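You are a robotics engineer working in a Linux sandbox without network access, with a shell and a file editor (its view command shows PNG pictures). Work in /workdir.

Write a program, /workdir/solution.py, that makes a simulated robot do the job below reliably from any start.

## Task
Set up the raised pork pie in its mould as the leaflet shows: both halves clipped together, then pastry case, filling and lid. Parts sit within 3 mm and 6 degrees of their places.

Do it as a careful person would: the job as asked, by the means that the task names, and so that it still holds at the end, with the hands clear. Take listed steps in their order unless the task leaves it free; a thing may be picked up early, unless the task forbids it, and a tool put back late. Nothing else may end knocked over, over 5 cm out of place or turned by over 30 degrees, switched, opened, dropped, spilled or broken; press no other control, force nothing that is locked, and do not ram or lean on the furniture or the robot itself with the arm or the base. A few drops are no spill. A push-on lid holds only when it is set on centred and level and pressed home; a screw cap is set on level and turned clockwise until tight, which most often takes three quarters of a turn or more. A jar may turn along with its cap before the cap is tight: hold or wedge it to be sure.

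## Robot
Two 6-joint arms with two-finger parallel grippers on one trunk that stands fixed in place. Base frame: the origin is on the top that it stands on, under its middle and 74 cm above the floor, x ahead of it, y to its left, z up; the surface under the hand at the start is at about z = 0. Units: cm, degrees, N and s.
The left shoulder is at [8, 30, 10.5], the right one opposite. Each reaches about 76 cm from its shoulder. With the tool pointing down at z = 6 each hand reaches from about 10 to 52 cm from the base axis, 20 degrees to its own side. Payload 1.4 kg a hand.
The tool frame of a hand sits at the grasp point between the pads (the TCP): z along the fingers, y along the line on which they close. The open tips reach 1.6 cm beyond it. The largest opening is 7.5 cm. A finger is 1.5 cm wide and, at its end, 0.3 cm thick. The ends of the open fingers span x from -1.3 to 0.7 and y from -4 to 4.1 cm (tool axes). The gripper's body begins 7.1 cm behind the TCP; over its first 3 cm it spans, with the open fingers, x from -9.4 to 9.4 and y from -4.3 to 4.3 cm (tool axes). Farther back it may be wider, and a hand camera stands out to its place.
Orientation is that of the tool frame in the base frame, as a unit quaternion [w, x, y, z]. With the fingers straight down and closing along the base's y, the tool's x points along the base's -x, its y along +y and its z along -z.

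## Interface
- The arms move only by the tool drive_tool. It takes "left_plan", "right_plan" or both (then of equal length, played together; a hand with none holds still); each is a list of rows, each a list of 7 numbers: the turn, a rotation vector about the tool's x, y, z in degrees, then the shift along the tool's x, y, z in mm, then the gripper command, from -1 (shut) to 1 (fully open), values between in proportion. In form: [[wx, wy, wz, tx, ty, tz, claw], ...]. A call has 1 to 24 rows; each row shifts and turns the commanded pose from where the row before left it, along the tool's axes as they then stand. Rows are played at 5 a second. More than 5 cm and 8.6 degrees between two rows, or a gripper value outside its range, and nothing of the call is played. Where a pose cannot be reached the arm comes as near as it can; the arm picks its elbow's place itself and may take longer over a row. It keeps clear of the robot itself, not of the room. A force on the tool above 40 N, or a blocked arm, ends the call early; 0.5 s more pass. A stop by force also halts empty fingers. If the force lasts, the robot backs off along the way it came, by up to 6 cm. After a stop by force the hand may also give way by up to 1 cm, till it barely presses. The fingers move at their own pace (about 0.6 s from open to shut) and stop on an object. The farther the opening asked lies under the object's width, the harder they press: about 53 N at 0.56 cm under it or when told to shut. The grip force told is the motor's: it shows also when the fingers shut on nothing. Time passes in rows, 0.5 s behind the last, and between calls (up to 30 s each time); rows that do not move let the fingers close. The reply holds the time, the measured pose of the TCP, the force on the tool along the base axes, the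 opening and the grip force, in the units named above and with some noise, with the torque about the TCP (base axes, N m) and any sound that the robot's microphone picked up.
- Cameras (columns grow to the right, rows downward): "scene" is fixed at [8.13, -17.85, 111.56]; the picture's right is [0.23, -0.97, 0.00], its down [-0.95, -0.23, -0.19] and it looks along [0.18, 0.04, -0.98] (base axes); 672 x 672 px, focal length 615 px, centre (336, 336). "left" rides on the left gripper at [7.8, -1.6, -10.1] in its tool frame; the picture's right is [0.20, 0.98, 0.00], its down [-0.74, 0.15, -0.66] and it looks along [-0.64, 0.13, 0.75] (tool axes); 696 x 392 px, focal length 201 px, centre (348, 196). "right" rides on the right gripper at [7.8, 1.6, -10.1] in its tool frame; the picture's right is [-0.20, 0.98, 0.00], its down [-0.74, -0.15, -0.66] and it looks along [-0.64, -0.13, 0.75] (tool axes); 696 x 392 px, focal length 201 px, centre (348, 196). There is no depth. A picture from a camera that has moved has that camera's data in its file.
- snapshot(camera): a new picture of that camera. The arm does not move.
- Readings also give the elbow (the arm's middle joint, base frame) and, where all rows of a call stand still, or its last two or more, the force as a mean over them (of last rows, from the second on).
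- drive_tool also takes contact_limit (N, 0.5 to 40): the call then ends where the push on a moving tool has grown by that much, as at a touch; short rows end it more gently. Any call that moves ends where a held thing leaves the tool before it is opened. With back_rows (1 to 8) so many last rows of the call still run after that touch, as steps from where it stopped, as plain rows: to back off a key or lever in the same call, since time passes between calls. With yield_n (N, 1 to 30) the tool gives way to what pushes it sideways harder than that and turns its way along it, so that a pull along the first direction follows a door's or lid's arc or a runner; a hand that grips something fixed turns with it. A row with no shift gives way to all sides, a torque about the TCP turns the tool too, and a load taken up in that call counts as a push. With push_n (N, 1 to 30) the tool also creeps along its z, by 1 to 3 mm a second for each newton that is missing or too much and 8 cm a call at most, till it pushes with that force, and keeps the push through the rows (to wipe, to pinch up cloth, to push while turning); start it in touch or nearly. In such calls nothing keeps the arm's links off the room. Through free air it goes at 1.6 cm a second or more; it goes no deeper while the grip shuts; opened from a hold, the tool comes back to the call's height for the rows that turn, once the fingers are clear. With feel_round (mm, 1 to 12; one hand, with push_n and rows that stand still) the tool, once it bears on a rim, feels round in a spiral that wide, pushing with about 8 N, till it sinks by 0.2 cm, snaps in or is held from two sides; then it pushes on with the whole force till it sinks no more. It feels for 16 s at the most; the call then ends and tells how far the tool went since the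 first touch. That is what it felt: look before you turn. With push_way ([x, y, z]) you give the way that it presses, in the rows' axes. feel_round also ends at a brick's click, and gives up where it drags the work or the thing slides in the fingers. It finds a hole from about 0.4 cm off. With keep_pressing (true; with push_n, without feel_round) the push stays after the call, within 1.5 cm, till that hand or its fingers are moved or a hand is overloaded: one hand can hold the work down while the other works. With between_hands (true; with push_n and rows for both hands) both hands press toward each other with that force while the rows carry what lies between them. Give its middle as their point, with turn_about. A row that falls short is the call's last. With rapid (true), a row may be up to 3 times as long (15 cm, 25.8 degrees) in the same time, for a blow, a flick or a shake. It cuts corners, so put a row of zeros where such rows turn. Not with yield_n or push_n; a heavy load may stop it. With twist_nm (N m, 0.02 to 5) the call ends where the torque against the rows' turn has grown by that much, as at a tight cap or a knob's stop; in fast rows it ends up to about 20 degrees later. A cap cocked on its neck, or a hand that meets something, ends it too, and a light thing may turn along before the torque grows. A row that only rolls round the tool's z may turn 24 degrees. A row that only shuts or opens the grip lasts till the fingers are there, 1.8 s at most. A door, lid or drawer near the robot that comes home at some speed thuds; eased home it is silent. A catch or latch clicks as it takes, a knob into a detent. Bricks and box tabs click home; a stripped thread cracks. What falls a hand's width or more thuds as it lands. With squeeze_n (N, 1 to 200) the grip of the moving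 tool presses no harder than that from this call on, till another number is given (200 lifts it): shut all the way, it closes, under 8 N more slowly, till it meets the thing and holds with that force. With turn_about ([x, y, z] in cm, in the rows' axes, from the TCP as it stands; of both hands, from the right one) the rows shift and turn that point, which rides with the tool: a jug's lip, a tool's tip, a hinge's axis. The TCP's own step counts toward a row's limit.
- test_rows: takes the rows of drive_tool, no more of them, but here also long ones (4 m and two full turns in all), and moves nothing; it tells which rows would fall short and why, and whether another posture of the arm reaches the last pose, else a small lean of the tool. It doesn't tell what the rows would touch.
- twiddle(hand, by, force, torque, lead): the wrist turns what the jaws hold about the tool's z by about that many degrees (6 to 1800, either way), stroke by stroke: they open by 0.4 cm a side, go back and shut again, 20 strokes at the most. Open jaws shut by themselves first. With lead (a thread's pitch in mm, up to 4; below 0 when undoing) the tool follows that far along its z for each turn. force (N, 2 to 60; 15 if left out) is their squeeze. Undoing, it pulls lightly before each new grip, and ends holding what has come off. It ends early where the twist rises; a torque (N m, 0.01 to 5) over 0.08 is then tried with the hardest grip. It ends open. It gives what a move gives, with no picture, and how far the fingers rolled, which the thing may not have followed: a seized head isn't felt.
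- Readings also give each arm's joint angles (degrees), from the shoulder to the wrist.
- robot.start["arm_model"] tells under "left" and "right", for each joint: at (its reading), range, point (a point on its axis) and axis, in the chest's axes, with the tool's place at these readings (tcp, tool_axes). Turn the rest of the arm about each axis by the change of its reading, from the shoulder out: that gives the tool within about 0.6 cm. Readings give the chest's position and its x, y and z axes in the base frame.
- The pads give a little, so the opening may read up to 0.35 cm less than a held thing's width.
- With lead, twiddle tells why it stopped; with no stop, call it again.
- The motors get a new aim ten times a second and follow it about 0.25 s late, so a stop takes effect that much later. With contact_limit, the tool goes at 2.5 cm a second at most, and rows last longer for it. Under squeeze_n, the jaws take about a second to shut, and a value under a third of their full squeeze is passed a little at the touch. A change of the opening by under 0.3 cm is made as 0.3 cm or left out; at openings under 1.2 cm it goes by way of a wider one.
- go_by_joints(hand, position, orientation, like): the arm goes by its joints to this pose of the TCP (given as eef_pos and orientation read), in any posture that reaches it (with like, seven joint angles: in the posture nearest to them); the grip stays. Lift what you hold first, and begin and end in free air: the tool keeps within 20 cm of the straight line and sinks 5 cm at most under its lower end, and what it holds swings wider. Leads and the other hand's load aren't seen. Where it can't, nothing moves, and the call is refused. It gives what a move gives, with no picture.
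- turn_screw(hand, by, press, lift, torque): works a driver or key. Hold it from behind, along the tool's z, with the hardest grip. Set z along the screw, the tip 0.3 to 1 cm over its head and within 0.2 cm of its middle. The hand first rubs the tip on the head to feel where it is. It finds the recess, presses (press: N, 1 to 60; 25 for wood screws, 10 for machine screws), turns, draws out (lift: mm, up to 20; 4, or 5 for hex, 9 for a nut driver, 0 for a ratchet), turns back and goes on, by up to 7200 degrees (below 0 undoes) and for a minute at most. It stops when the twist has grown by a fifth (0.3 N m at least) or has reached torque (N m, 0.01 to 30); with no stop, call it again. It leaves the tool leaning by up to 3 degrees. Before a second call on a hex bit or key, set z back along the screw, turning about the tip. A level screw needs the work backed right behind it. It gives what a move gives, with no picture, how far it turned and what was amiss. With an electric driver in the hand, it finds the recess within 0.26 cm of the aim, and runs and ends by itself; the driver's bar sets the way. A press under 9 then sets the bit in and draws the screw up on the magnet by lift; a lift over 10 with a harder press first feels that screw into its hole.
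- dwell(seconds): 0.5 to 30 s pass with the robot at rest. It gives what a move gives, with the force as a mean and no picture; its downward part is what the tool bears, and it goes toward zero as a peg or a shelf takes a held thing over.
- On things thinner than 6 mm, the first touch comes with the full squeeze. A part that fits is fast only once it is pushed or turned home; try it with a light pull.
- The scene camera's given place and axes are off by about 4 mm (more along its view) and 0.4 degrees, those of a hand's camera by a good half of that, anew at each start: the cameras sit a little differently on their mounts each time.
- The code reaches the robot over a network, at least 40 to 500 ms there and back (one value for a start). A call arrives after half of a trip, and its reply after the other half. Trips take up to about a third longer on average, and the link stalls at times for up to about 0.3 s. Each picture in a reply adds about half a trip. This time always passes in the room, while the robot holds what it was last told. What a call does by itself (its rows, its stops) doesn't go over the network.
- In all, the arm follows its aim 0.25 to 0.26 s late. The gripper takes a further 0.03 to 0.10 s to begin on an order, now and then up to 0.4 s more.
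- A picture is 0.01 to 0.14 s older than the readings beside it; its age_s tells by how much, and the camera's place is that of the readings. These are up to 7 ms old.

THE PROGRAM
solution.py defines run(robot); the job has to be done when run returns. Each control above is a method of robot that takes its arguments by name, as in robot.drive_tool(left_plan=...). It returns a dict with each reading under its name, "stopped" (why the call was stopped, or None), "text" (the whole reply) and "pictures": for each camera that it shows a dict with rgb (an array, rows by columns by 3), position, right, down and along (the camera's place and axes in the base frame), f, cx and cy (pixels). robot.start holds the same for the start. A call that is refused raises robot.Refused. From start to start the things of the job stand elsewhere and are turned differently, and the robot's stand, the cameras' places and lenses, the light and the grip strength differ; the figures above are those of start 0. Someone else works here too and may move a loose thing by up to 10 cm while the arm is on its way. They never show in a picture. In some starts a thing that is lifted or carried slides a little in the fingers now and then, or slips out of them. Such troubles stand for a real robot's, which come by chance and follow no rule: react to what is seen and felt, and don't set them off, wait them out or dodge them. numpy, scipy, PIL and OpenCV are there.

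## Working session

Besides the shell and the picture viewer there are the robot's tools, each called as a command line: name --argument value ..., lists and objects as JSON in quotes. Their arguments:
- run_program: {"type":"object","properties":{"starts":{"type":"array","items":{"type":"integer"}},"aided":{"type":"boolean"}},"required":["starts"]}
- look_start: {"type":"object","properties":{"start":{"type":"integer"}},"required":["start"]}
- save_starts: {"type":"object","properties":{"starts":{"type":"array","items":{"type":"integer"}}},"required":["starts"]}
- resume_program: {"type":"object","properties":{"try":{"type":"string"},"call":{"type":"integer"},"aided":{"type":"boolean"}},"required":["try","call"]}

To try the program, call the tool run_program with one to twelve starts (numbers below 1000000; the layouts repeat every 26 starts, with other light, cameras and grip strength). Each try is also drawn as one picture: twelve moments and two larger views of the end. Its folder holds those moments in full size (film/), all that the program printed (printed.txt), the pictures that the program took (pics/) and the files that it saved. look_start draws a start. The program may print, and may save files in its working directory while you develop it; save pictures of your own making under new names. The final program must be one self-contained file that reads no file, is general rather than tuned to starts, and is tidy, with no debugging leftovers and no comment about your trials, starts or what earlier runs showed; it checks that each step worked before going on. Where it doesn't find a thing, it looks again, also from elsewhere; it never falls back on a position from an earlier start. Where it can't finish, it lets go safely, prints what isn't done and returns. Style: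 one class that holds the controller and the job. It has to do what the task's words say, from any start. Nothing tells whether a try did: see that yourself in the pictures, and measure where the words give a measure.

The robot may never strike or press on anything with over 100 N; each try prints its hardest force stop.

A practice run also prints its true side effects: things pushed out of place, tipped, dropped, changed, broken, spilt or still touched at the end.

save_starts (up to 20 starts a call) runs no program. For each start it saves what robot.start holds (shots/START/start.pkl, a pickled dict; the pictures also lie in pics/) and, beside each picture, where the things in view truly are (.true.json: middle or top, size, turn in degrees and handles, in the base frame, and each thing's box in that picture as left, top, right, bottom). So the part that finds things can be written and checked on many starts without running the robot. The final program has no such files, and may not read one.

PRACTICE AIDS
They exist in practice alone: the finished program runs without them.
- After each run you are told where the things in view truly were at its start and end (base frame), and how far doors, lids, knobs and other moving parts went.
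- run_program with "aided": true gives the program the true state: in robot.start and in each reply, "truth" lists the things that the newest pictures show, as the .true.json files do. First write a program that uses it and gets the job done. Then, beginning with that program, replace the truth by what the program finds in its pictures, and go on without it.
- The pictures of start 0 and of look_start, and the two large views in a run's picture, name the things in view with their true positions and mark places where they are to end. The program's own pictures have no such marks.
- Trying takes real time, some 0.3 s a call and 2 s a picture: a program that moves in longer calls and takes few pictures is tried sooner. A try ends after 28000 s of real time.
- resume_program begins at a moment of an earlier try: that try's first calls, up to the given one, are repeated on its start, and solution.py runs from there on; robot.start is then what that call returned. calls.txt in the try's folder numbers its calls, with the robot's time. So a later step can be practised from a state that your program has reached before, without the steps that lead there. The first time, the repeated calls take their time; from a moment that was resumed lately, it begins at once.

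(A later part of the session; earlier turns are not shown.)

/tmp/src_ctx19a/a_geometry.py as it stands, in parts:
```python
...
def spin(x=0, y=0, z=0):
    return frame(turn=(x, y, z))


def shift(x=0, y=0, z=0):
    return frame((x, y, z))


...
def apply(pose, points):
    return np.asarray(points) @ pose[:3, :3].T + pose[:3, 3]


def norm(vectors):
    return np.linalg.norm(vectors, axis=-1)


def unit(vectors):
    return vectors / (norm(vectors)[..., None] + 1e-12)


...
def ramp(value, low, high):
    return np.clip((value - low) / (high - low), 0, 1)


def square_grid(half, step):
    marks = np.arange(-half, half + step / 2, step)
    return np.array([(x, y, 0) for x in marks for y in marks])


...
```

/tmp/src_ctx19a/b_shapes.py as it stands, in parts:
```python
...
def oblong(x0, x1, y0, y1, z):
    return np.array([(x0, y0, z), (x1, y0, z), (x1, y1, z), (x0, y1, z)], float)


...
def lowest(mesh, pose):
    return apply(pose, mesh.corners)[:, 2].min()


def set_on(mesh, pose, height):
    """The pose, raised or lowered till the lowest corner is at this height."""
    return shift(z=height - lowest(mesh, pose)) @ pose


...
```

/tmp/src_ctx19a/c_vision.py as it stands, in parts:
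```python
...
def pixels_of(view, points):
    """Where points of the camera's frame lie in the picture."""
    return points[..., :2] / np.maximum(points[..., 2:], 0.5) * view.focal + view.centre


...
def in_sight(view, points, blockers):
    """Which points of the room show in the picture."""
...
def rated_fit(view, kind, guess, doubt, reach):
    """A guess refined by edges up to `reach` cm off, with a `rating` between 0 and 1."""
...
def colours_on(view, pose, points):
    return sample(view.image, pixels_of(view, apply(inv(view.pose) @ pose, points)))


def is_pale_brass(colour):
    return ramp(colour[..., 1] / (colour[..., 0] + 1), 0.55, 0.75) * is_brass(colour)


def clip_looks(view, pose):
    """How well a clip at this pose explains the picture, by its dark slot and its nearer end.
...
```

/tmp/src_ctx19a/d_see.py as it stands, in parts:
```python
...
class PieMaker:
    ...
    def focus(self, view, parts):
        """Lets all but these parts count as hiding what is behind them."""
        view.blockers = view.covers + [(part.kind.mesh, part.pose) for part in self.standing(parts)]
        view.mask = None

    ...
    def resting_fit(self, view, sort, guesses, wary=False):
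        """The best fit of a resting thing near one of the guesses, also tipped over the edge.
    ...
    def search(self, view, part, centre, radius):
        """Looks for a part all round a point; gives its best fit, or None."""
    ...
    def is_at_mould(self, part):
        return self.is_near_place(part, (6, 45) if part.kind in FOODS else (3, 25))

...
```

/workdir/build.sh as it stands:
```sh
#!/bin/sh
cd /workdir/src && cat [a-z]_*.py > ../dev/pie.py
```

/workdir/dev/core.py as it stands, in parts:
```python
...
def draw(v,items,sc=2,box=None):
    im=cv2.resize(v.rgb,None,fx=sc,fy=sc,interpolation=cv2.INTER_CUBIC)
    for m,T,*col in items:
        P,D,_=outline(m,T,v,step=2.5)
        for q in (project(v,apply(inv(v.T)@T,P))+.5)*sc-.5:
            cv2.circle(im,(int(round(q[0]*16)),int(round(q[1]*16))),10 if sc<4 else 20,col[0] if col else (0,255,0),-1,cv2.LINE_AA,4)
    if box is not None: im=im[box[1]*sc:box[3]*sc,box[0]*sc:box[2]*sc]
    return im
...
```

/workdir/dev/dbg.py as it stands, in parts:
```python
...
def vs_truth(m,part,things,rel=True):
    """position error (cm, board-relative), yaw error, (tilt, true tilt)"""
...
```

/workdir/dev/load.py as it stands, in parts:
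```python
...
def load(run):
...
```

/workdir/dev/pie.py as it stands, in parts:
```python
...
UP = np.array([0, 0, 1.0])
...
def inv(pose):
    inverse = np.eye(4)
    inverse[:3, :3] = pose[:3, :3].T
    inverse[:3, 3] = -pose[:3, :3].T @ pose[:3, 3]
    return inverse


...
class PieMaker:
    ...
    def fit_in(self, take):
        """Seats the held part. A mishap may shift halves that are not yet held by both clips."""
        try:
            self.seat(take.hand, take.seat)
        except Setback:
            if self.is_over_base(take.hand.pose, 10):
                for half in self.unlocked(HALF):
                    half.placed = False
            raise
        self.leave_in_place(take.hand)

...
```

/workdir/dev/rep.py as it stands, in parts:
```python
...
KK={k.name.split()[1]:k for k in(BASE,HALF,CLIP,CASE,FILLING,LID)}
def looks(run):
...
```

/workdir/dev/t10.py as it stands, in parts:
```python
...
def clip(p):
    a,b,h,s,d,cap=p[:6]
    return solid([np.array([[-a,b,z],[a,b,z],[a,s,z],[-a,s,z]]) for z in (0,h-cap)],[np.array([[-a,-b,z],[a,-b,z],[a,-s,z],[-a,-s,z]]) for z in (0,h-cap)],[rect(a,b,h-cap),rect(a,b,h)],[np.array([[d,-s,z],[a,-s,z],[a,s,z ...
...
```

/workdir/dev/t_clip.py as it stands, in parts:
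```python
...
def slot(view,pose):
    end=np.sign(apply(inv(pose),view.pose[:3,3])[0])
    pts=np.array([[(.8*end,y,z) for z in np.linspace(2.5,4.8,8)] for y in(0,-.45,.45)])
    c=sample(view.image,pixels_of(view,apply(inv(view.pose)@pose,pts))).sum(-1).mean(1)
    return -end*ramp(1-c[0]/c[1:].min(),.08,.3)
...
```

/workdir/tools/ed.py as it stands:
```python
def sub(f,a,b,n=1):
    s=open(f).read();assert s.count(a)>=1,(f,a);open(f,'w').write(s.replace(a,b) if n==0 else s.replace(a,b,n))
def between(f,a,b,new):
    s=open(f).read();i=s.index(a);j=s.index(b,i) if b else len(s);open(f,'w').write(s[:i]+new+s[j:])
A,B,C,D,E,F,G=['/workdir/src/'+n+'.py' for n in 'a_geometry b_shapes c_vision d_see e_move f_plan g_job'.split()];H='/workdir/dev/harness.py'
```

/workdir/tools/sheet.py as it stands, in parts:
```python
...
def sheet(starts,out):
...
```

```bash
cd /workdir/dev && export OMP_NUM_THREADS=1 && cat /tmp/i0.txt /tmp/i1.txt | grep " clip " | awk '{print $5}' | sort | tr '\n' ' '; cat > t_face.py <<'E'
import sys
from rep import *
run=sys.argv[1];want=[int(a) for a in sys.argv[2:]]
ims=[]
for call,m,h,v,T,s in looks(run):
    if call not in want:continue
    k=CLIP
    ts=[t for t in T if t['name']==k.name];t=min(ts,key=lambda t:norm(np.array(t['centre'])-h.pose[:3,3]))
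    p=min([p for p in m.parts if p.kind is k and p.pose is not None],key=lambda p:norm(p.pose[:3,3]-t['centre']))
    m.focus(v,[p])
    pose=m.resting_fit(v,k,[p.pose]);g=m.search(v,p,p.pose[:3,3],3);m.focus(v,[p]);pose=(g if g.rating>1.15*pose.rating else pose).pose
    turns=range(0,360,90) if abs(pose[2,2])<.7 else range(0,360,20)
    for end in (np.eye(4), shift(z=5.6) @ spin(y=180)):
        fs=[rated_fit(v,CLIP,set_on(CLIP.mesh, pose @ end @ spin(z=turn), lowest(CLIP.mesh, pose)),TURNING,.3) for turn in turns]
        f=max(fs,key=lambda f:f.support+clip_looks(v,f.pose))
        print(call,f.pose[:3,2].round(1),f.pose[:3,0].round(1),'s%.2f l%.2f n%.0f/%d'%(f.support,clip_looks(v,f.pose),f.agreement.sum(),len(f.agreement)))
        c=pixels_of(v,apply(inv(v.pose),apply(f.pose,k.centre)));box=(max(0,c[0]-35),max(0,c[1]-35),c[0]+35,c[1]+35)
        ims.append(draw(v,[(k.mesh,f.pose)],5,box,f'{call}'))
    ims.append(draw(v,[],5,box,f'{call}'))
sheet(ims,3,'/tmp/o.png')
E
python3 t_face.py 097_start2013 214 217 251 259
```

```text
r0.35 r0.38 r0.38 r0.45 r0.46 r0.46 r0.46 r0.47 r0.47 r0.47 r0.48 r0.49 r0.50 r0.50 r0.50 r0.50 r0.51 r0.51 r0.51 r0.52 r0.52 r0.52 r0.52 r0.52 r0.52 r0.52 r0.52 r0.52 r0.53 r0.53 r0.53 r0.53 r0.53 r0.53 r0.53 r0.53 r0.53 r0.53 r0.53 r0.53 r0.53 r0.54 r0.54 r0.54 r0.54 r0.54 r0.54 r0.54 r0.54 r0.54 r0.54 r0.54 r0.54 r0.54 r0.54 r0.54 r0.54 r0.54 r0.55 r0.55 r0.55 r0.55 r0.55 r0.55 r0.56 r0.56 r0.56 r0.56 r0.56 r0.56 r0.56 r0.56 r0.57 r0.57 r0.57 r0.58 r0.58 r0.58 r0.59 r0.59 r0.59 r0.59 r0.60 r0.62 r0.63 214 [ 1. -0. -0.] [-0. -0. -1.] s0.54 l0.20 n83/155
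214 [-1.  0.  0.] [-0. -0. -1.] s0.52 l0.10 n75/143
217 [ 1. -0.  0.] [ 0. -0. -1.] s0.48 l0.10 n87/182
217 [-1.  0. -0.] [ 0. -0. -1.] s0.44 l0.20 n72/165
251 [ 0. -0. -1.] [ 1.  -0.3  0. ] s0.50 l0.13 n86/172
251 [-0. -0.  1.] [ 0.9 -0.4 -0. ] s0.47 l0.34 n68/143
259 [-0. -0.  1.] [-0.9  0.4 -0. ] s0.63 l0.27 n71/113
259 [ 0.  0. -1.] [ 0.9 -0.4  0. ] s0.58 l0.11 n97/165
```

View /tmp/o.png

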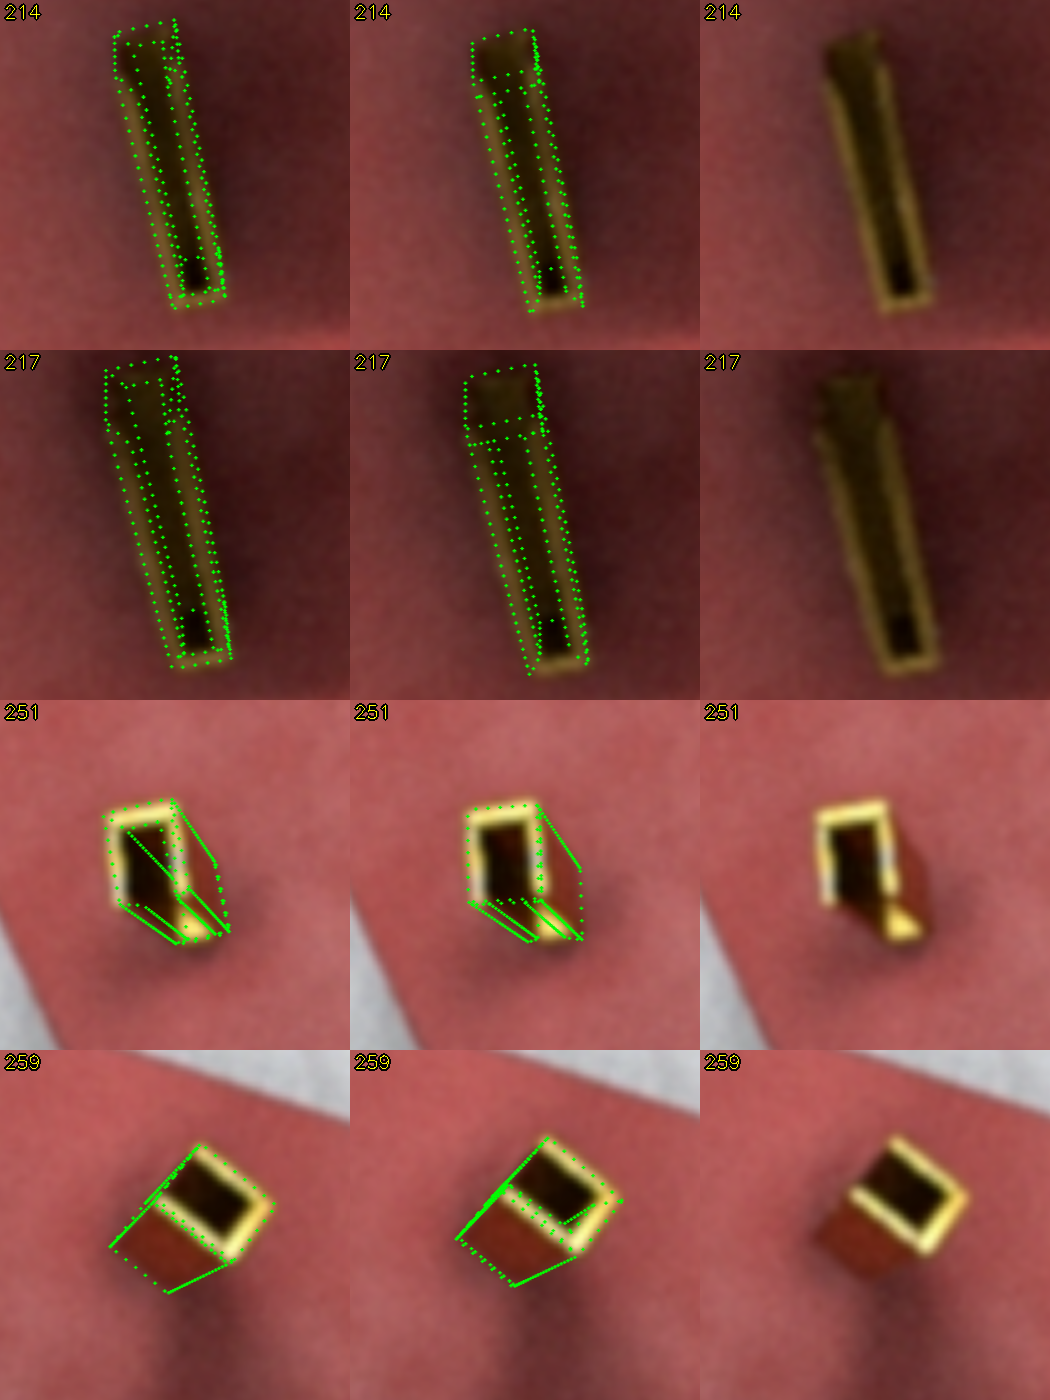

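```bash
cd /workdir/dev && export OMP_NUM_THREADS=1 && cat > t_face2.py <<'E'
"""collect facing candidates of all recorded clip inspections -> /tmp/face.pkl"""
import sys,re,os
from rep import *
runs=sorted(os.path.dirname(p) for p in glob.glob('/workdir/runs/%s*/calls.pkl'%sys.argv[1]) if os.path.exists(os.path.dirname(p)+'/states.pkl'))
out=[]
for d in runs:
    want={}
    for line in open(d+'/dev.log'):
        q=re.match(r'\s*(\d+)\s+inspect (clip) ',line)
        if q:want[int(q[1])]=q[2]
    n=0
    for call,m,h,v,T,s in looks(os.path.basename(d)):
        if call not in want or not T:continue
        k=KK[want.pop(call)]
        ts=[t for t in T if t['name']==k.name]
        if not ts:continue
        t=min(ts,key=lambda t:norm(np.array(t['centre'])-h.pose[:3,3]))
        ps=[p for p in m.parts if p.kind is k and p.pose is not None]
        if not ps:continue
        p=min(ps,key=lambda p:norm(p.pose[:3,3]-t['centre']))
        if m.is_at_mould(p):continue
        n+=1
        if n>16:break
        m.focus(v,[p]);f=m.resting_fit(v,k,[p.pose])
        for en,r in((.5,3),(.4,12)):
            if f.rating<en:
                g=m.search(v,p,p.pose[:3,3],r)
                if g and g.rating>1.15*f.rating:f=g
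        m.focus(v,[p]);pose=f.pose
        if norm(vs_truth(m,Record(kind=k,pose=pose),T)[0])>.8:print('skip',d,call);continue
        turns=range(0,360,90) if abs(pose[2,2])<.7 else range(0,360,20)
        fs=[rated_fit(v,CLIP,set_on(CLIP.mesh, pose @ end @ spin(z=turn), lowest(CLIP.mesh, pose)),TURNING,.3) for end in (np.eye(4), shift(z=5.6) @ spin(y=180)) for turn in turns]
        out.append((os.path.basename(d),call,Record(pose=v.pose,focal=v.focal,image=v.image,centre=v.centre,mask=None,riders=[],blockers=[]),t,[(f.pose,f.agreement,vs_truth(m,Record(kind=k,pose=f.pose),T)) for f in fs]))
pickle.dump(out,open('/tmp/face_%s.pkl'%sys.argv[2],'wb'));print(len(out))
E
python3 t_face2.py 0 a; python3 - <<'E'
import pickle
o=pickle.load(open('/tmp/face_a.pkl','rb'))
print(o[2][3])
E
```

```text
Traceback (most recent call last):
  File "/workdir/dev/t_face2.py", line 12, in <module>
    for call,m,h,v,T,s in looks(os.path.basename(d)):
                          ~~~~~^^^^^^^^^^^^^^^^^^^^^
  File "/workdir/dev/rep.py", line 21, in looks
    k=KK[s['held'][0]];h.part=next(p for p in m.parts if p.kind is k and p.pose is None);h.hold=inv(h.pose)@s['held'][1];h.grasp=s['grasp'];h.mesh=k.mesh;h.sunk=h.bumped=False
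                                                                                                                                 ~^^^^^^^^^
KeyError: 'grasp'
Traceback (most recent call last):
  File "<stdin>", line 2, in <module>
FileNotFoundError: [Errno 2] No such file or directory: '/tmp/face_a.pkl'
```

```bash
cd /workdir/dev && export OMP_NUM_THREADS=1 && sed -i "s/h.grasp=s\['grasp'\]/h.grasp=s.get('grasp')/" rep.py && ls -d ../runs/*/calls.pkl | tr '\n' ' '; python3 t_face2.py 0 a 2>&1 | tail; python3 - <<'E'
import pickle
o=pickle.load(open('/tmp/face_a.pkl','rb'))
print(o[2][3])
E
```

```text
../runs/014_start4/calls.pkl ../runs/015_start4/calls.pkl ../runs/018_start4/calls.pkl ../runs/018_start40/calls.pkl ../runs/023_start21/calls.pkl ../runs/049_start149/calls.pkl ../runs/071_start2013/calls.pkl ../runs/071_start245/calls.pkl ../runs/097_start2013/calls.pkl ../runs/097_start2018/calls.pkl ../runs/097_start2019/calls.pkl ../runs/097_start2021/calls.pkl ../runs/097_start2023/calls.pkl ../runs/097_start276/calls.pkl 29
{'name': 'mould clip', 'centre': [31.4, -4.1, 2.3], 'size': [1.6, 1.2, 5.6], 'yaw': 15.0, 'tilt': 90, 'foot_top_z': [1.5, 3.1]}
```

```bash
cd /workdir && PYTHONPATH=tools python3 - <<'E'
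from ed import *
between(C,'def clip_looks(view, pose):',None,'''def clip_looks(view, pose):
    """How well a clip at this pose explains the picture, by its dark slot and its ends.

    The cap bars the slot. It mirrors the light if it is on top and is of one colour otherwise;
    the foot is open, and darker within its rim.
    """
    eye = apply(inv(pose), view.pose[:3, 3])
    side, end = np.sign(eye[0]), np.sign(eye[2] - 2.8)
    stripes = [np.linspace((0.8 * side, y, 2.5), (0.8 * side, y, 4.8), 8) for y in (0, -0.45, 0.45)]
    middle, *flanks = colours_on(view, pose, stripes).mean((1, 2)) + 1
    slotted = ramp(1 - middle / min(flanks), 0.08, 0.3)
    merit = -0.15 * side * slotted
    face = square_grid(1, 0.5) * (0.5, 0.33, 0) + (2.8 + 2.8 * end) * UP
    colours = colours_on(view, pose, [face])[0]
    if abs(pose[2, 2]) > 0.7:
        corners = colours_on(view, pose, [oblong(-0.65, 0.65, -0.45, 0.45, face[0, 2])])[0]
        capped = (ramp(is_pale_brass(colours).mean(), 0.15, 0.6)
                  * ramp(np.median(colours.sum(1)) / (corners.sum(1).max() + 1), 0.4, 0.7))
        return merit + 0.2 * is_pale_brass(corners).mean() + 0.3 * end * (capped - 0.5)
    if side < 0:
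        bars = [np.linspace((-0.8, 0, z - 0.2), (-0.8, 0, z + 0.2), 5) for z in (5.45, 0.15)]
        cap, foot = colours_on(view, pose, bars)
        barred = np.max(is_pale_brass(cap) * cap.mean(1)) - np.max(is_pale_brass(foot) * foot.mean(1))
        merit += 0.1 * slotted * np.clip(2 * barred / min(flanks), -1, 1)
    capped = ramp(norm(colours.std(0)) / (norm(colours.mean(0)) + 10), 0.17, 0.1)
    telling = (ramp(abs(unit(eye - face.mean(0))[2]), 0.35, 0.6)
               * in_sight(view, apply(pose, face), view.blockers).all())
    return merit + 0.3 * telling * end * (capped - 0.5)


''')
E
./build.sh; cd dev; cat > t_face3.py <<'E'
import sys
from rep import *
for name in sys.argv[1:]:
  for run,call,v,t,fs in pickle.load(open('/tmp/face_%s.pkl'%name,'rb')):
    N=np.mean([len(a) for _,a,_ in fs]);L=np.array([clip_looks(v,p) for p,_,_ in fs])
    S=np.array([a.mean() for _,a,_ in fs]);Q=np.array([(a-.3).sum()/N for _,a,_ in fs])
    if t['tilt']<30:
        good=np.array([p[2,2]>.7 and abs(e[1])<25 for p,_,e in fs]);ge=np.array([p[2,2]>.7 for p,_,e in fs])
    elif t['tilt']>150:good=ge=np.array([p[2,2]<-.7 for p,_,e in fs])
    else:good=ge=np.array([p[:3,2]@fs[0][0][:3,2]>0 for p,_,e in fs])
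    print(run,call,t['tilt'],fs[0][0][:3,2].round(1) if 60<t['tilt']<120 else '',' '.join('%s %+.2f/%+.2f'%(n,M[ge].max()-M[~ge].max(),M[good].max()-M[~good].max()) for n,M in(('S',S),('Q',Q),('L',L),('S+L',S+L),('Q+L',Q+L))))
E
python3 t_face3.py a
```

```text
097_start2013 112 0  S +0.05/+0.03 Q +0.05/+0.05 L +0.14/+0.07 S+L +0.14/+0.12 Q+L +0.15/+0.13
097_start2013 214 90 [ 1. -0. -0.] S +0.01/+0.01 Q +0.04/+0.04 L +0.30/+0.30 S+L +0.31/+0.31 Q+L +0.33/+0.33
097_start2013 217 90 [ 1. -0.  0.] S +0.02/+0.02 Q +0.07/+0.07 L +0.11/+0.11 S+L +0.14/+0.14 Q+L +0.17/+0.17
097_start2013 247 180  S +0.01/+0.01 Q +0.03/+0.03 L +0.27/+0.27 S+L +0.22/+0.22 Q+L +0.23/+0.23
097_start2013 251 180  S -0.03/-0.03 Q +0.01/+0.01 L +0.20/+0.20 S+L +0.20/+0.20 Q+L +0.25/+0.25
097_start2013 255 180  S +0.01/+0.01 Q +0.00/+0.00 L +0.29/+0.29 S+L +0.29/+0.29 Q+L +0.29/+0.29
097_start2013 259 180  S -0.05/-0.05 Q +0.00/+0.00 L +0.30/+0.30 S+L +0.25/+0.25 Q+L +0.30/+0.30
097_start2013 268 0  S +0.07/+0.07 Q +0.02/+0.02 L +0.22/+0.01 S+L +0.27/+0.17 Q+L +0.23/+0.12
097_start2013 310 180  S -0.05/-0.05 Q -0.02/-0.02 L +0.25/+0.25 S+L +0.26/+0.26 Q+L +0.27/+0.27
097_start2013 313 180  S -0.03/-0.03 Q +0.01/+0.01 L +0.16/+0.16 S+L +0.22/+0.22 Q+L +0.27/+0.27
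097_start2013 316 180  S -0.05/-0.05 Q -0.02/-0.02 L +0.27/+0.27 S+L +0.27/+0.27 Q+L +0.30/+0.30
097_start2013 319 180  S -0.02/-0.02 Q +0.03/+0.03 L +0.20/+0.20 S+L +0.20/+0.20 Q+L +0.26/+0.26
097_start2013 331 180  S -0.05/-0.05 Q -0.01/-0.01 L +0.29/+0.29 S+L +0.27/+0.27 Q+L +0.30/+0.30
097_start2013 334 180  S -0.05/-0.05 Q +0.03/+0.03 L +0.22/+0.22 S+L +0.25/+0.25 Q+L +0.33/+0.33
097_start2013 337 180  S -0.02/-0.02 Q +0.07/+0.07 L +0.31/+0.31 S+L +0.29/+0.29 Q+L +0.39/+0.39
097_start2013 340 180  S -0.01/-0.01 Q +0.06/+0.06 L +0.24/+0.24 S+L +0.29/+0.29 Q+L +0.36/+0.36
097_start2018 88 0  S +0.07/+0.04 Q +0.05/+0.05 L +0.20/+0.10 S+L +0.27/+0.18 Q+L +0.25/+0.25
097_start2018 126 0  S +0.08/+0.08 Q +0.05/+0.05 L -0.13/-0.22 S+L -0.16/-0.16 Q+L -0.18/-0.19
097_start2019 96 0  S +0.12/+0.12 Q +0.07/+0.07 L +0.16/-0.01 S+L +0.26/+0.18 Q+L +0.21/+0.11
097_start2019 138 0  S +0.09/-0.02 Q +0.06/+0.06 L -0.10/-0.10 S+L -0.03/-0.03 Q+L -0.05/-0.05
097_start2019 165 0  S +0.08/-0.01 Q +0.06/+0.06 L +0.03/+0.03 S+L +0.11/+0.11 Q+L +0.10/+0.10
097_start2021 88 0  S +0.10/+0.10 Q +0.06/+0.06 L +0.20/+0.01 S+L +0.38/+0.15 Q+L +0.34/+0.09
097_start2021 141 0  S +0.08/-0.04 Q +0.04/+0.04 L -0.02/-0.02 S+L +0.03/+0.03 Q+L +0.02/+0.02
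097_start2021 168 0  S +0.08/+0.08 Q +0.03/+0.03 L +0.14/-0.05 S+L +0.18/+0.09 Q+L +0.13/+0.04
097_start2023 136 0  S +0.04/+0.03 Q +0.02/-0.01 L +0.20/+0.02 S+L +0.26/+0.07 Q+L +0.23/+0.03
097_start2023 192 0  S +0.05/-0.02 Q +0.02/+0.02 L +0.17/+0.10 S+L +0.22/+0.22 Q+L +0.21/+0.21
097_start2023 219 0  S +0.11/+0.11 Q +0.06/+0.06 L +0.09/-0.00 S+L +0.21/+0.19 Q+L +0.17/+0.13
097_start276 89 0  S +0.07/-0.01 Q +0.07/+0.05 L +0.35/+0.12 S+L +0.44/+0.18 Q+L +0.43/+0.22
097_start276 149 0  S +0.07/+0.07 Q +0.04/+0.04 L -0.16/-0.22 S+L -0.21/-0.21 Q+L -0.21/-0.24
```

```bash
cd /workdir/dev; cat > t_face4.py <<'E'
import sys
from rep import *
ims=[]
for name in sys.argv[1:]:
  for run,call,v,t,fs in pickle.load(open('/tmp/face_%s.pkl'%name,'rb')):
    if 60<t['tilt']<120:continue
    pose=max(fs,key=lambda f:f[1].mean()-abs(f[2][1])/100*(t['tilt']<30)-abs(f[2][2][0]-f[2][2][1])/100)[0]
    z=5.6*(pose[2,2]>0);c=pixels_of(v,apply(inv(v.pose),apply(pose,(0,0,z))));box=(max(0,c[0]-20),max(0,c[1]-20),c[0]+20,c[1]+20)
    ims.append(draw(v,[],5,box,f'{run[9:]} {call} {t["tilt"]}'))
sheet(ims,7,'/tmp/o.png')
E
python3 t_face4.py a
```

```text
(no output)
```

View /tmp/o.png

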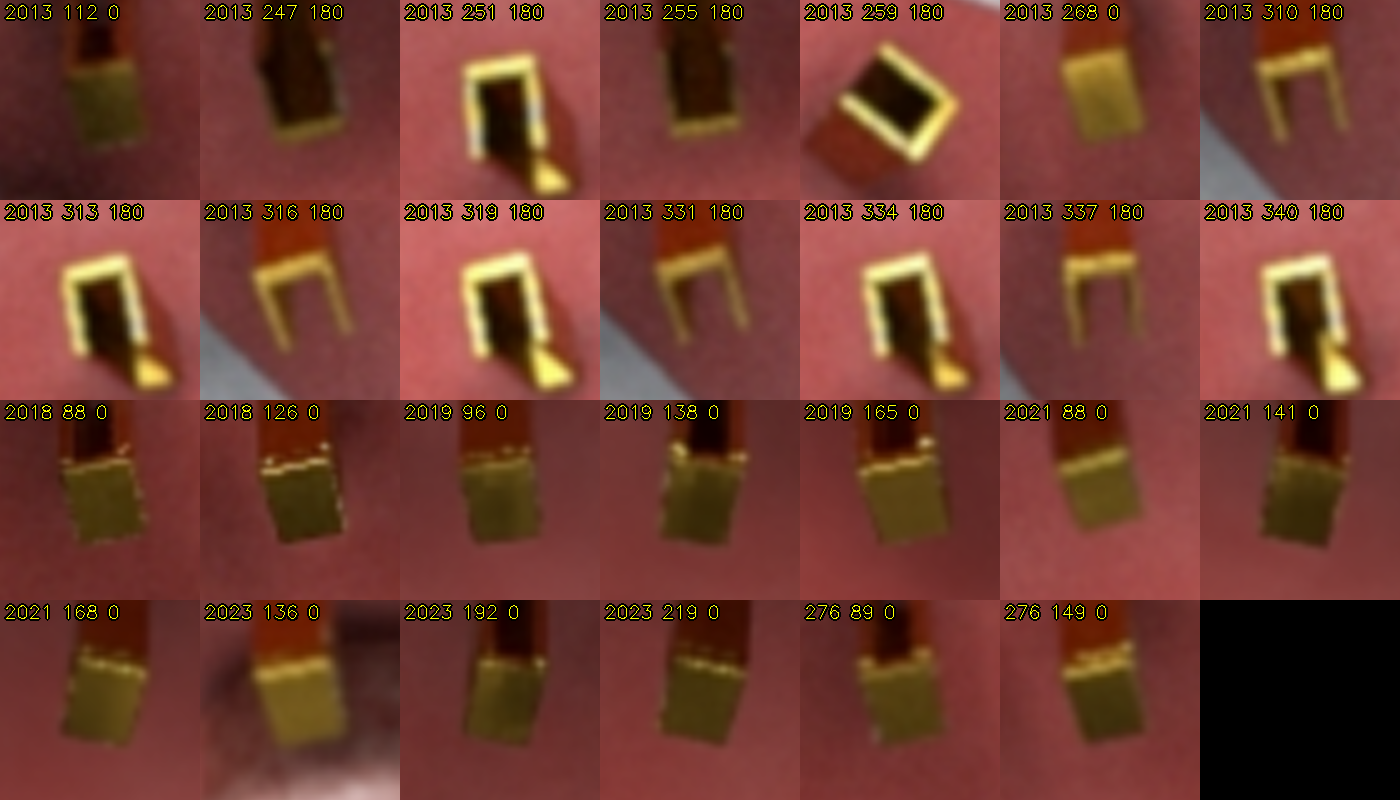

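```bash
cd /workdir && PYTHONPATH=tools python3 - <<'E'
from ed import *
sub(C,"(corners.sum(1).max() + 1), 0.4, 0.7))","(corners.sum(1).min() + 1), 0.45, 0.75))")
E
./build.sh; cd dev; python3 t_face3.py a
```

```text
097_start2013 112 0  S +0.05/+0.03 Q +0.05/+0.05 L +0.45/+0.18 S+L +0.50/+0.25 Q+L +0.50/+0.27
097_start2013 214 90 [ 1. -0. -0.] S +0.01/+0.01 Q +0.04/+0.04 L +0.30/+0.30 S+L +0.31/+0.31 Q+L +0.33/+0.33
097_start2013 217 90 [ 1. -0.  0.] S +0.02/+0.02 Q +0.07/+0.07 L +0.11/+0.11 S+L +0.14/+0.14 Q+L +0.17/+0.17
097_start2013 247 180  S +0.01/+0.01 Q +0.03/+0.03 L +0.21/+0.21 S+L +0.16/+0.16 Q+L +0.17/+0.17
097_start2013 251 180  S -0.03/-0.03 Q +0.01/+0.01 L +0.13/+0.13 S+L +0.20/+0.20 Q+L +0.25/+0.25
097_start2013 255 180  S +0.01/+0.01 Q +0.00/+0.00 L +0.22/+0.22 S+L +0.21/+0.21 Q+L +0.22/+0.22
097_start2013 259 180  S -0.05/-0.05 Q +0.00/+0.00 L +0.13/+0.13 S+L +0.25/+0.25 Q+L +0.30/+0.30
097_start2013 268 0  S +0.07/+0.07 Q +0.02/+0.02 L +0.28/+0.00 S+L +0.35/+0.16 Q+L +0.30/+0.11
097_start2013 310 180  S -0.05/-0.05 Q -0.02/-0.02 L +0.25/+0.25 S+L +0.26/+0.26 Q+L +0.27/+0.27
097_start2013 313 180  S -0.03/-0.03 Q +0.01/+0.01 L +0.02/+0.02 S+L +0.08/+0.08 Q+L +0.13/+0.13
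097_start2013 316 180  S -0.05/-0.05 Q -0.02/-0.02 L +0.25/+0.25 S+L +0.25/+0.25 Q+L +0.29/+0.29
097_start2013 319 180  S -0.02/-0.02 Q +0.03/+0.03 L +0.02/+0.02 S+L +0.14/+0.14 Q+L +0.21/+0.21
097_start2013 331 180  S -0.05/-0.05 Q -0.01/-0.01 L +0.29/+0.29 S+L +0.27/+0.27 Q+L +0.30/+0.30
097_start2013 334 180  S -0.05/-0.05 Q +0.03/+0.03 L -0.01/-0.01 S+L +0.07/+0.07 Q+L +0.13/+0.13
097_start2013 337 180  S -0.02/-0.02 Q +0.07/+0.07 L +0.29/+0.29 S+L +0.29/+0.29 Q+L +0.38/+0.38
097_start2013 340 180  S -0.01/-0.01 Q +0.06/+0.06 L +0.08/+0.08 S+L +0.21/+0.21 Q+L +0.29/+0.29
097_start2018 88 0  S +0.07/+0.04 Q +0.05/+0.05 L +0.37/+0.16 S+L +0.43/+0.19 Q+L +0.41/+0.26
097_start2018 126 0  S +0.08/+0.08 Q +0.05/+0.05 L +0.29/+0.00 S+L +0.38/+0.16 Q+L +0.34/+0.09
097_start2019 96 0  S +0.12/+0.12 Q +0.07/+0.07 L +0.30/-0.00 S+L +0.42/+0.21 Q+L +0.38/+0.13
097_start2019 138 0  S +0.09/-0.02 Q +0.06/+0.06 L +0.34/+0.18 S+L +0.41/+0.28 Q+L +0.40/+0.33
097_start2019 165 0  S +0.08/-0.01 Q +0.06/+0.06 L +0.30/+0.18 S+L +0.38/+0.28 Q+L +0.37/+0.32
097_start2021 88 0  S +0.10/+0.10 Q +0.06/+0.06 L +0.28/+0.01 S+L +0.40/+0.16 Q+L +0.36/+0.10
097_start2021 141 0  S +0.08/-0.04 Q +0.04/+0.04 L +0.35/+0.17 S+L +0.40/+0.27 Q+L +0.39/+0.32
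097_start2021 168 0  S +0.08/+0.08 Q +0.03/+0.03 L +0.30/-0.00 S+L +0.39/+0.18 Q+L +0.34/+0.11
097_start2023 136 0  S +0.04/+0.03 Q +0.02/-0.01 L +0.31/-0.00 S+L +0.35/+0.13 Q+L +0.32/+0.09
097_start2023 192 0  S +0.05/-0.02 Q +0.02/+0.02 L +0.37/+0.21 S+L +0.43/+0.29 Q+L +0.42/+0.37
097_start2023 219 0  S +0.11/+0.11 Q +0.06/+0.06 L +0.27/+0.00 S+L +0.39/+0.19 Q+L +0.33/+0.13
097_start276 89 0  S +0.07/-0.01 Q +0.07/+0.05 L +0.41/+0.15 S+L +0.48/+0.18 Q+L +0.48/+0.24
097_start276 149 0  S +0.07/+0.07 Q +0.04/+0.04 L +0.28/+0.01 S+L +0.37/+0.16 Q+L +0.34/+0.11
```

```bash
cd /workdir && grep -c "keeps moving" runs/0[4-9]*/printed.txt | grep -v ":0"; for r in 058 061; do for d in runs/${r}_*; do echo $d $(cat $d/printed.txt | sed 's/Setback: //' | sort | uniq -c | tr '\n' ';' | sed 's/  */ /g' | cut -c1-330); done; done
```

```text
runs/043_start1016/printed.txt:2
runs/050_start160/printed.txt:2
runs/050_start165/printed.txt:2
runs/097_start2013/printed.txt:17
runs/058_start2000 1 The pie is set up.;
runs/058_start2001 1 The pie is set up.;
runs/058_start2002 1 The mould clip is 0.3 cm and 0 degrees off its place.; 1 The pie is set up.;
runs/058_start2003 1 The pie is set up.; 1 the mould clip does not go in.; 1 the pastry case has slipped out.;
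runs/058_start2004 1 The pie is set up.;
runs/058_start2005 1 The pie is set up.;
runs/058_start2006 1 The mould half is 0.4 cm and 0 degrees off its place.; 1 The pie is set up.;
runs/058_start2007 1 The mould clip is 0.2 cm and 1 degrees off its place.; 1 The mould clip is 0.3 cm and 2 degrees off its place.; 1 The pie is set up.; 1 the pork filling is not where it was.;
runs/058_start2008 1 The pie is set up.; 1 the mould half has slipped out.;
runs/058_start2009 1 The pie is set up.; 1 the pork filling has slipped out.;
runs/058_start2010 1 The mould half is 0.3 cm and 1 degrees off its place.; 1 The mould half is 0.8 cm and 4 degrees off its place.; 1 The pie is set up.;
runs/058_start2011 1 The pie is set up.;
runs/061_start2012 1 The mould half is 0.3 cm and 1 degrees off its place.; 1 The pastry lid is 0.2 cm and 2 degrees off its place.; 1 The pie is set up.; 1 the pork filling has slipped out.;
runs/061_start2013 1 Not in place: mould half, mould clip, mould clip, pastry case, pork filling, pastry lid.; 1 The mould half is 0.3 cm and 0 degrees off its place.; 1 something is in the way.; 14 the mould half cannot be reached.; 2 the mould half is not in sight.; 3 the mould half is not where it was.;
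runs/061_start2014 1 The mould clip is 0.4 cm and 1 degrees off its place.; 1 The mould half is 1.3 cm and 2 degrees off its place.; 1 The pie is set up.; 1 the mould half has slipped out.;
runs/061_start2015 1 The mould clip is 0.2 cm and 2 degrees off its place.; 1 The pie is set up.;
runs/061_start2016 1 The mould half is 0.3 cm and 0 degrees off its place.; 1 The mould half is 0.3 cm and 2 degrees off its place.; 1 The pie is set up.; 1 the mould half is not where it was.;
runs/061_start2017 1 The pie is set up.; 2 the pork filling has slipped out.;
runs/061_start2018 1 Not in place: pork filling, pastry lid.; 1 the mould half is not where it was.; 10 the pork filling cannot be reached.; 9 the pork filling is not in sight.; 1 the pork filling is not where it was.;
runs/061_start2019 1 The pie is set up.; 1 a move was stopped: stopped in row 4 (right hand): the force on the tool passed its limit at 114 N (the readings are from after the stop); the commanded pose is now the measured one.;
runs/061_start2020 1 The pie is set up.; 1 the pastry lid has slipped out.;
runs/061_start2021 1 The mould clip is 0.3 cm and 2 degrees off its place.; 1 The pie is set up.; 1 the mould half has slipped out.;
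runs/061_start2022 1 The mould clip is 0.3 cm and 1 degrees off its place.; 1 The mould half is 0.3 cm and 0 degrees off its place.; 1 The mould half is 0.3 cm and 1 degrees off its place.; 1 The mould half is 0.4 cm and 2 degrees off its place.; 1 The pastry lid is 0.2 cm and 0 degrees off its place.; 1 The pie is set up.;
runs/061_start2023 1 The mould clip is 0.2 cm and 1 degrees off its place.; 1 The mould half is 0.3 cm and 3 degrees off its place.; 1 The pie is set up.; 2 the fingers missed the mould half.;
```

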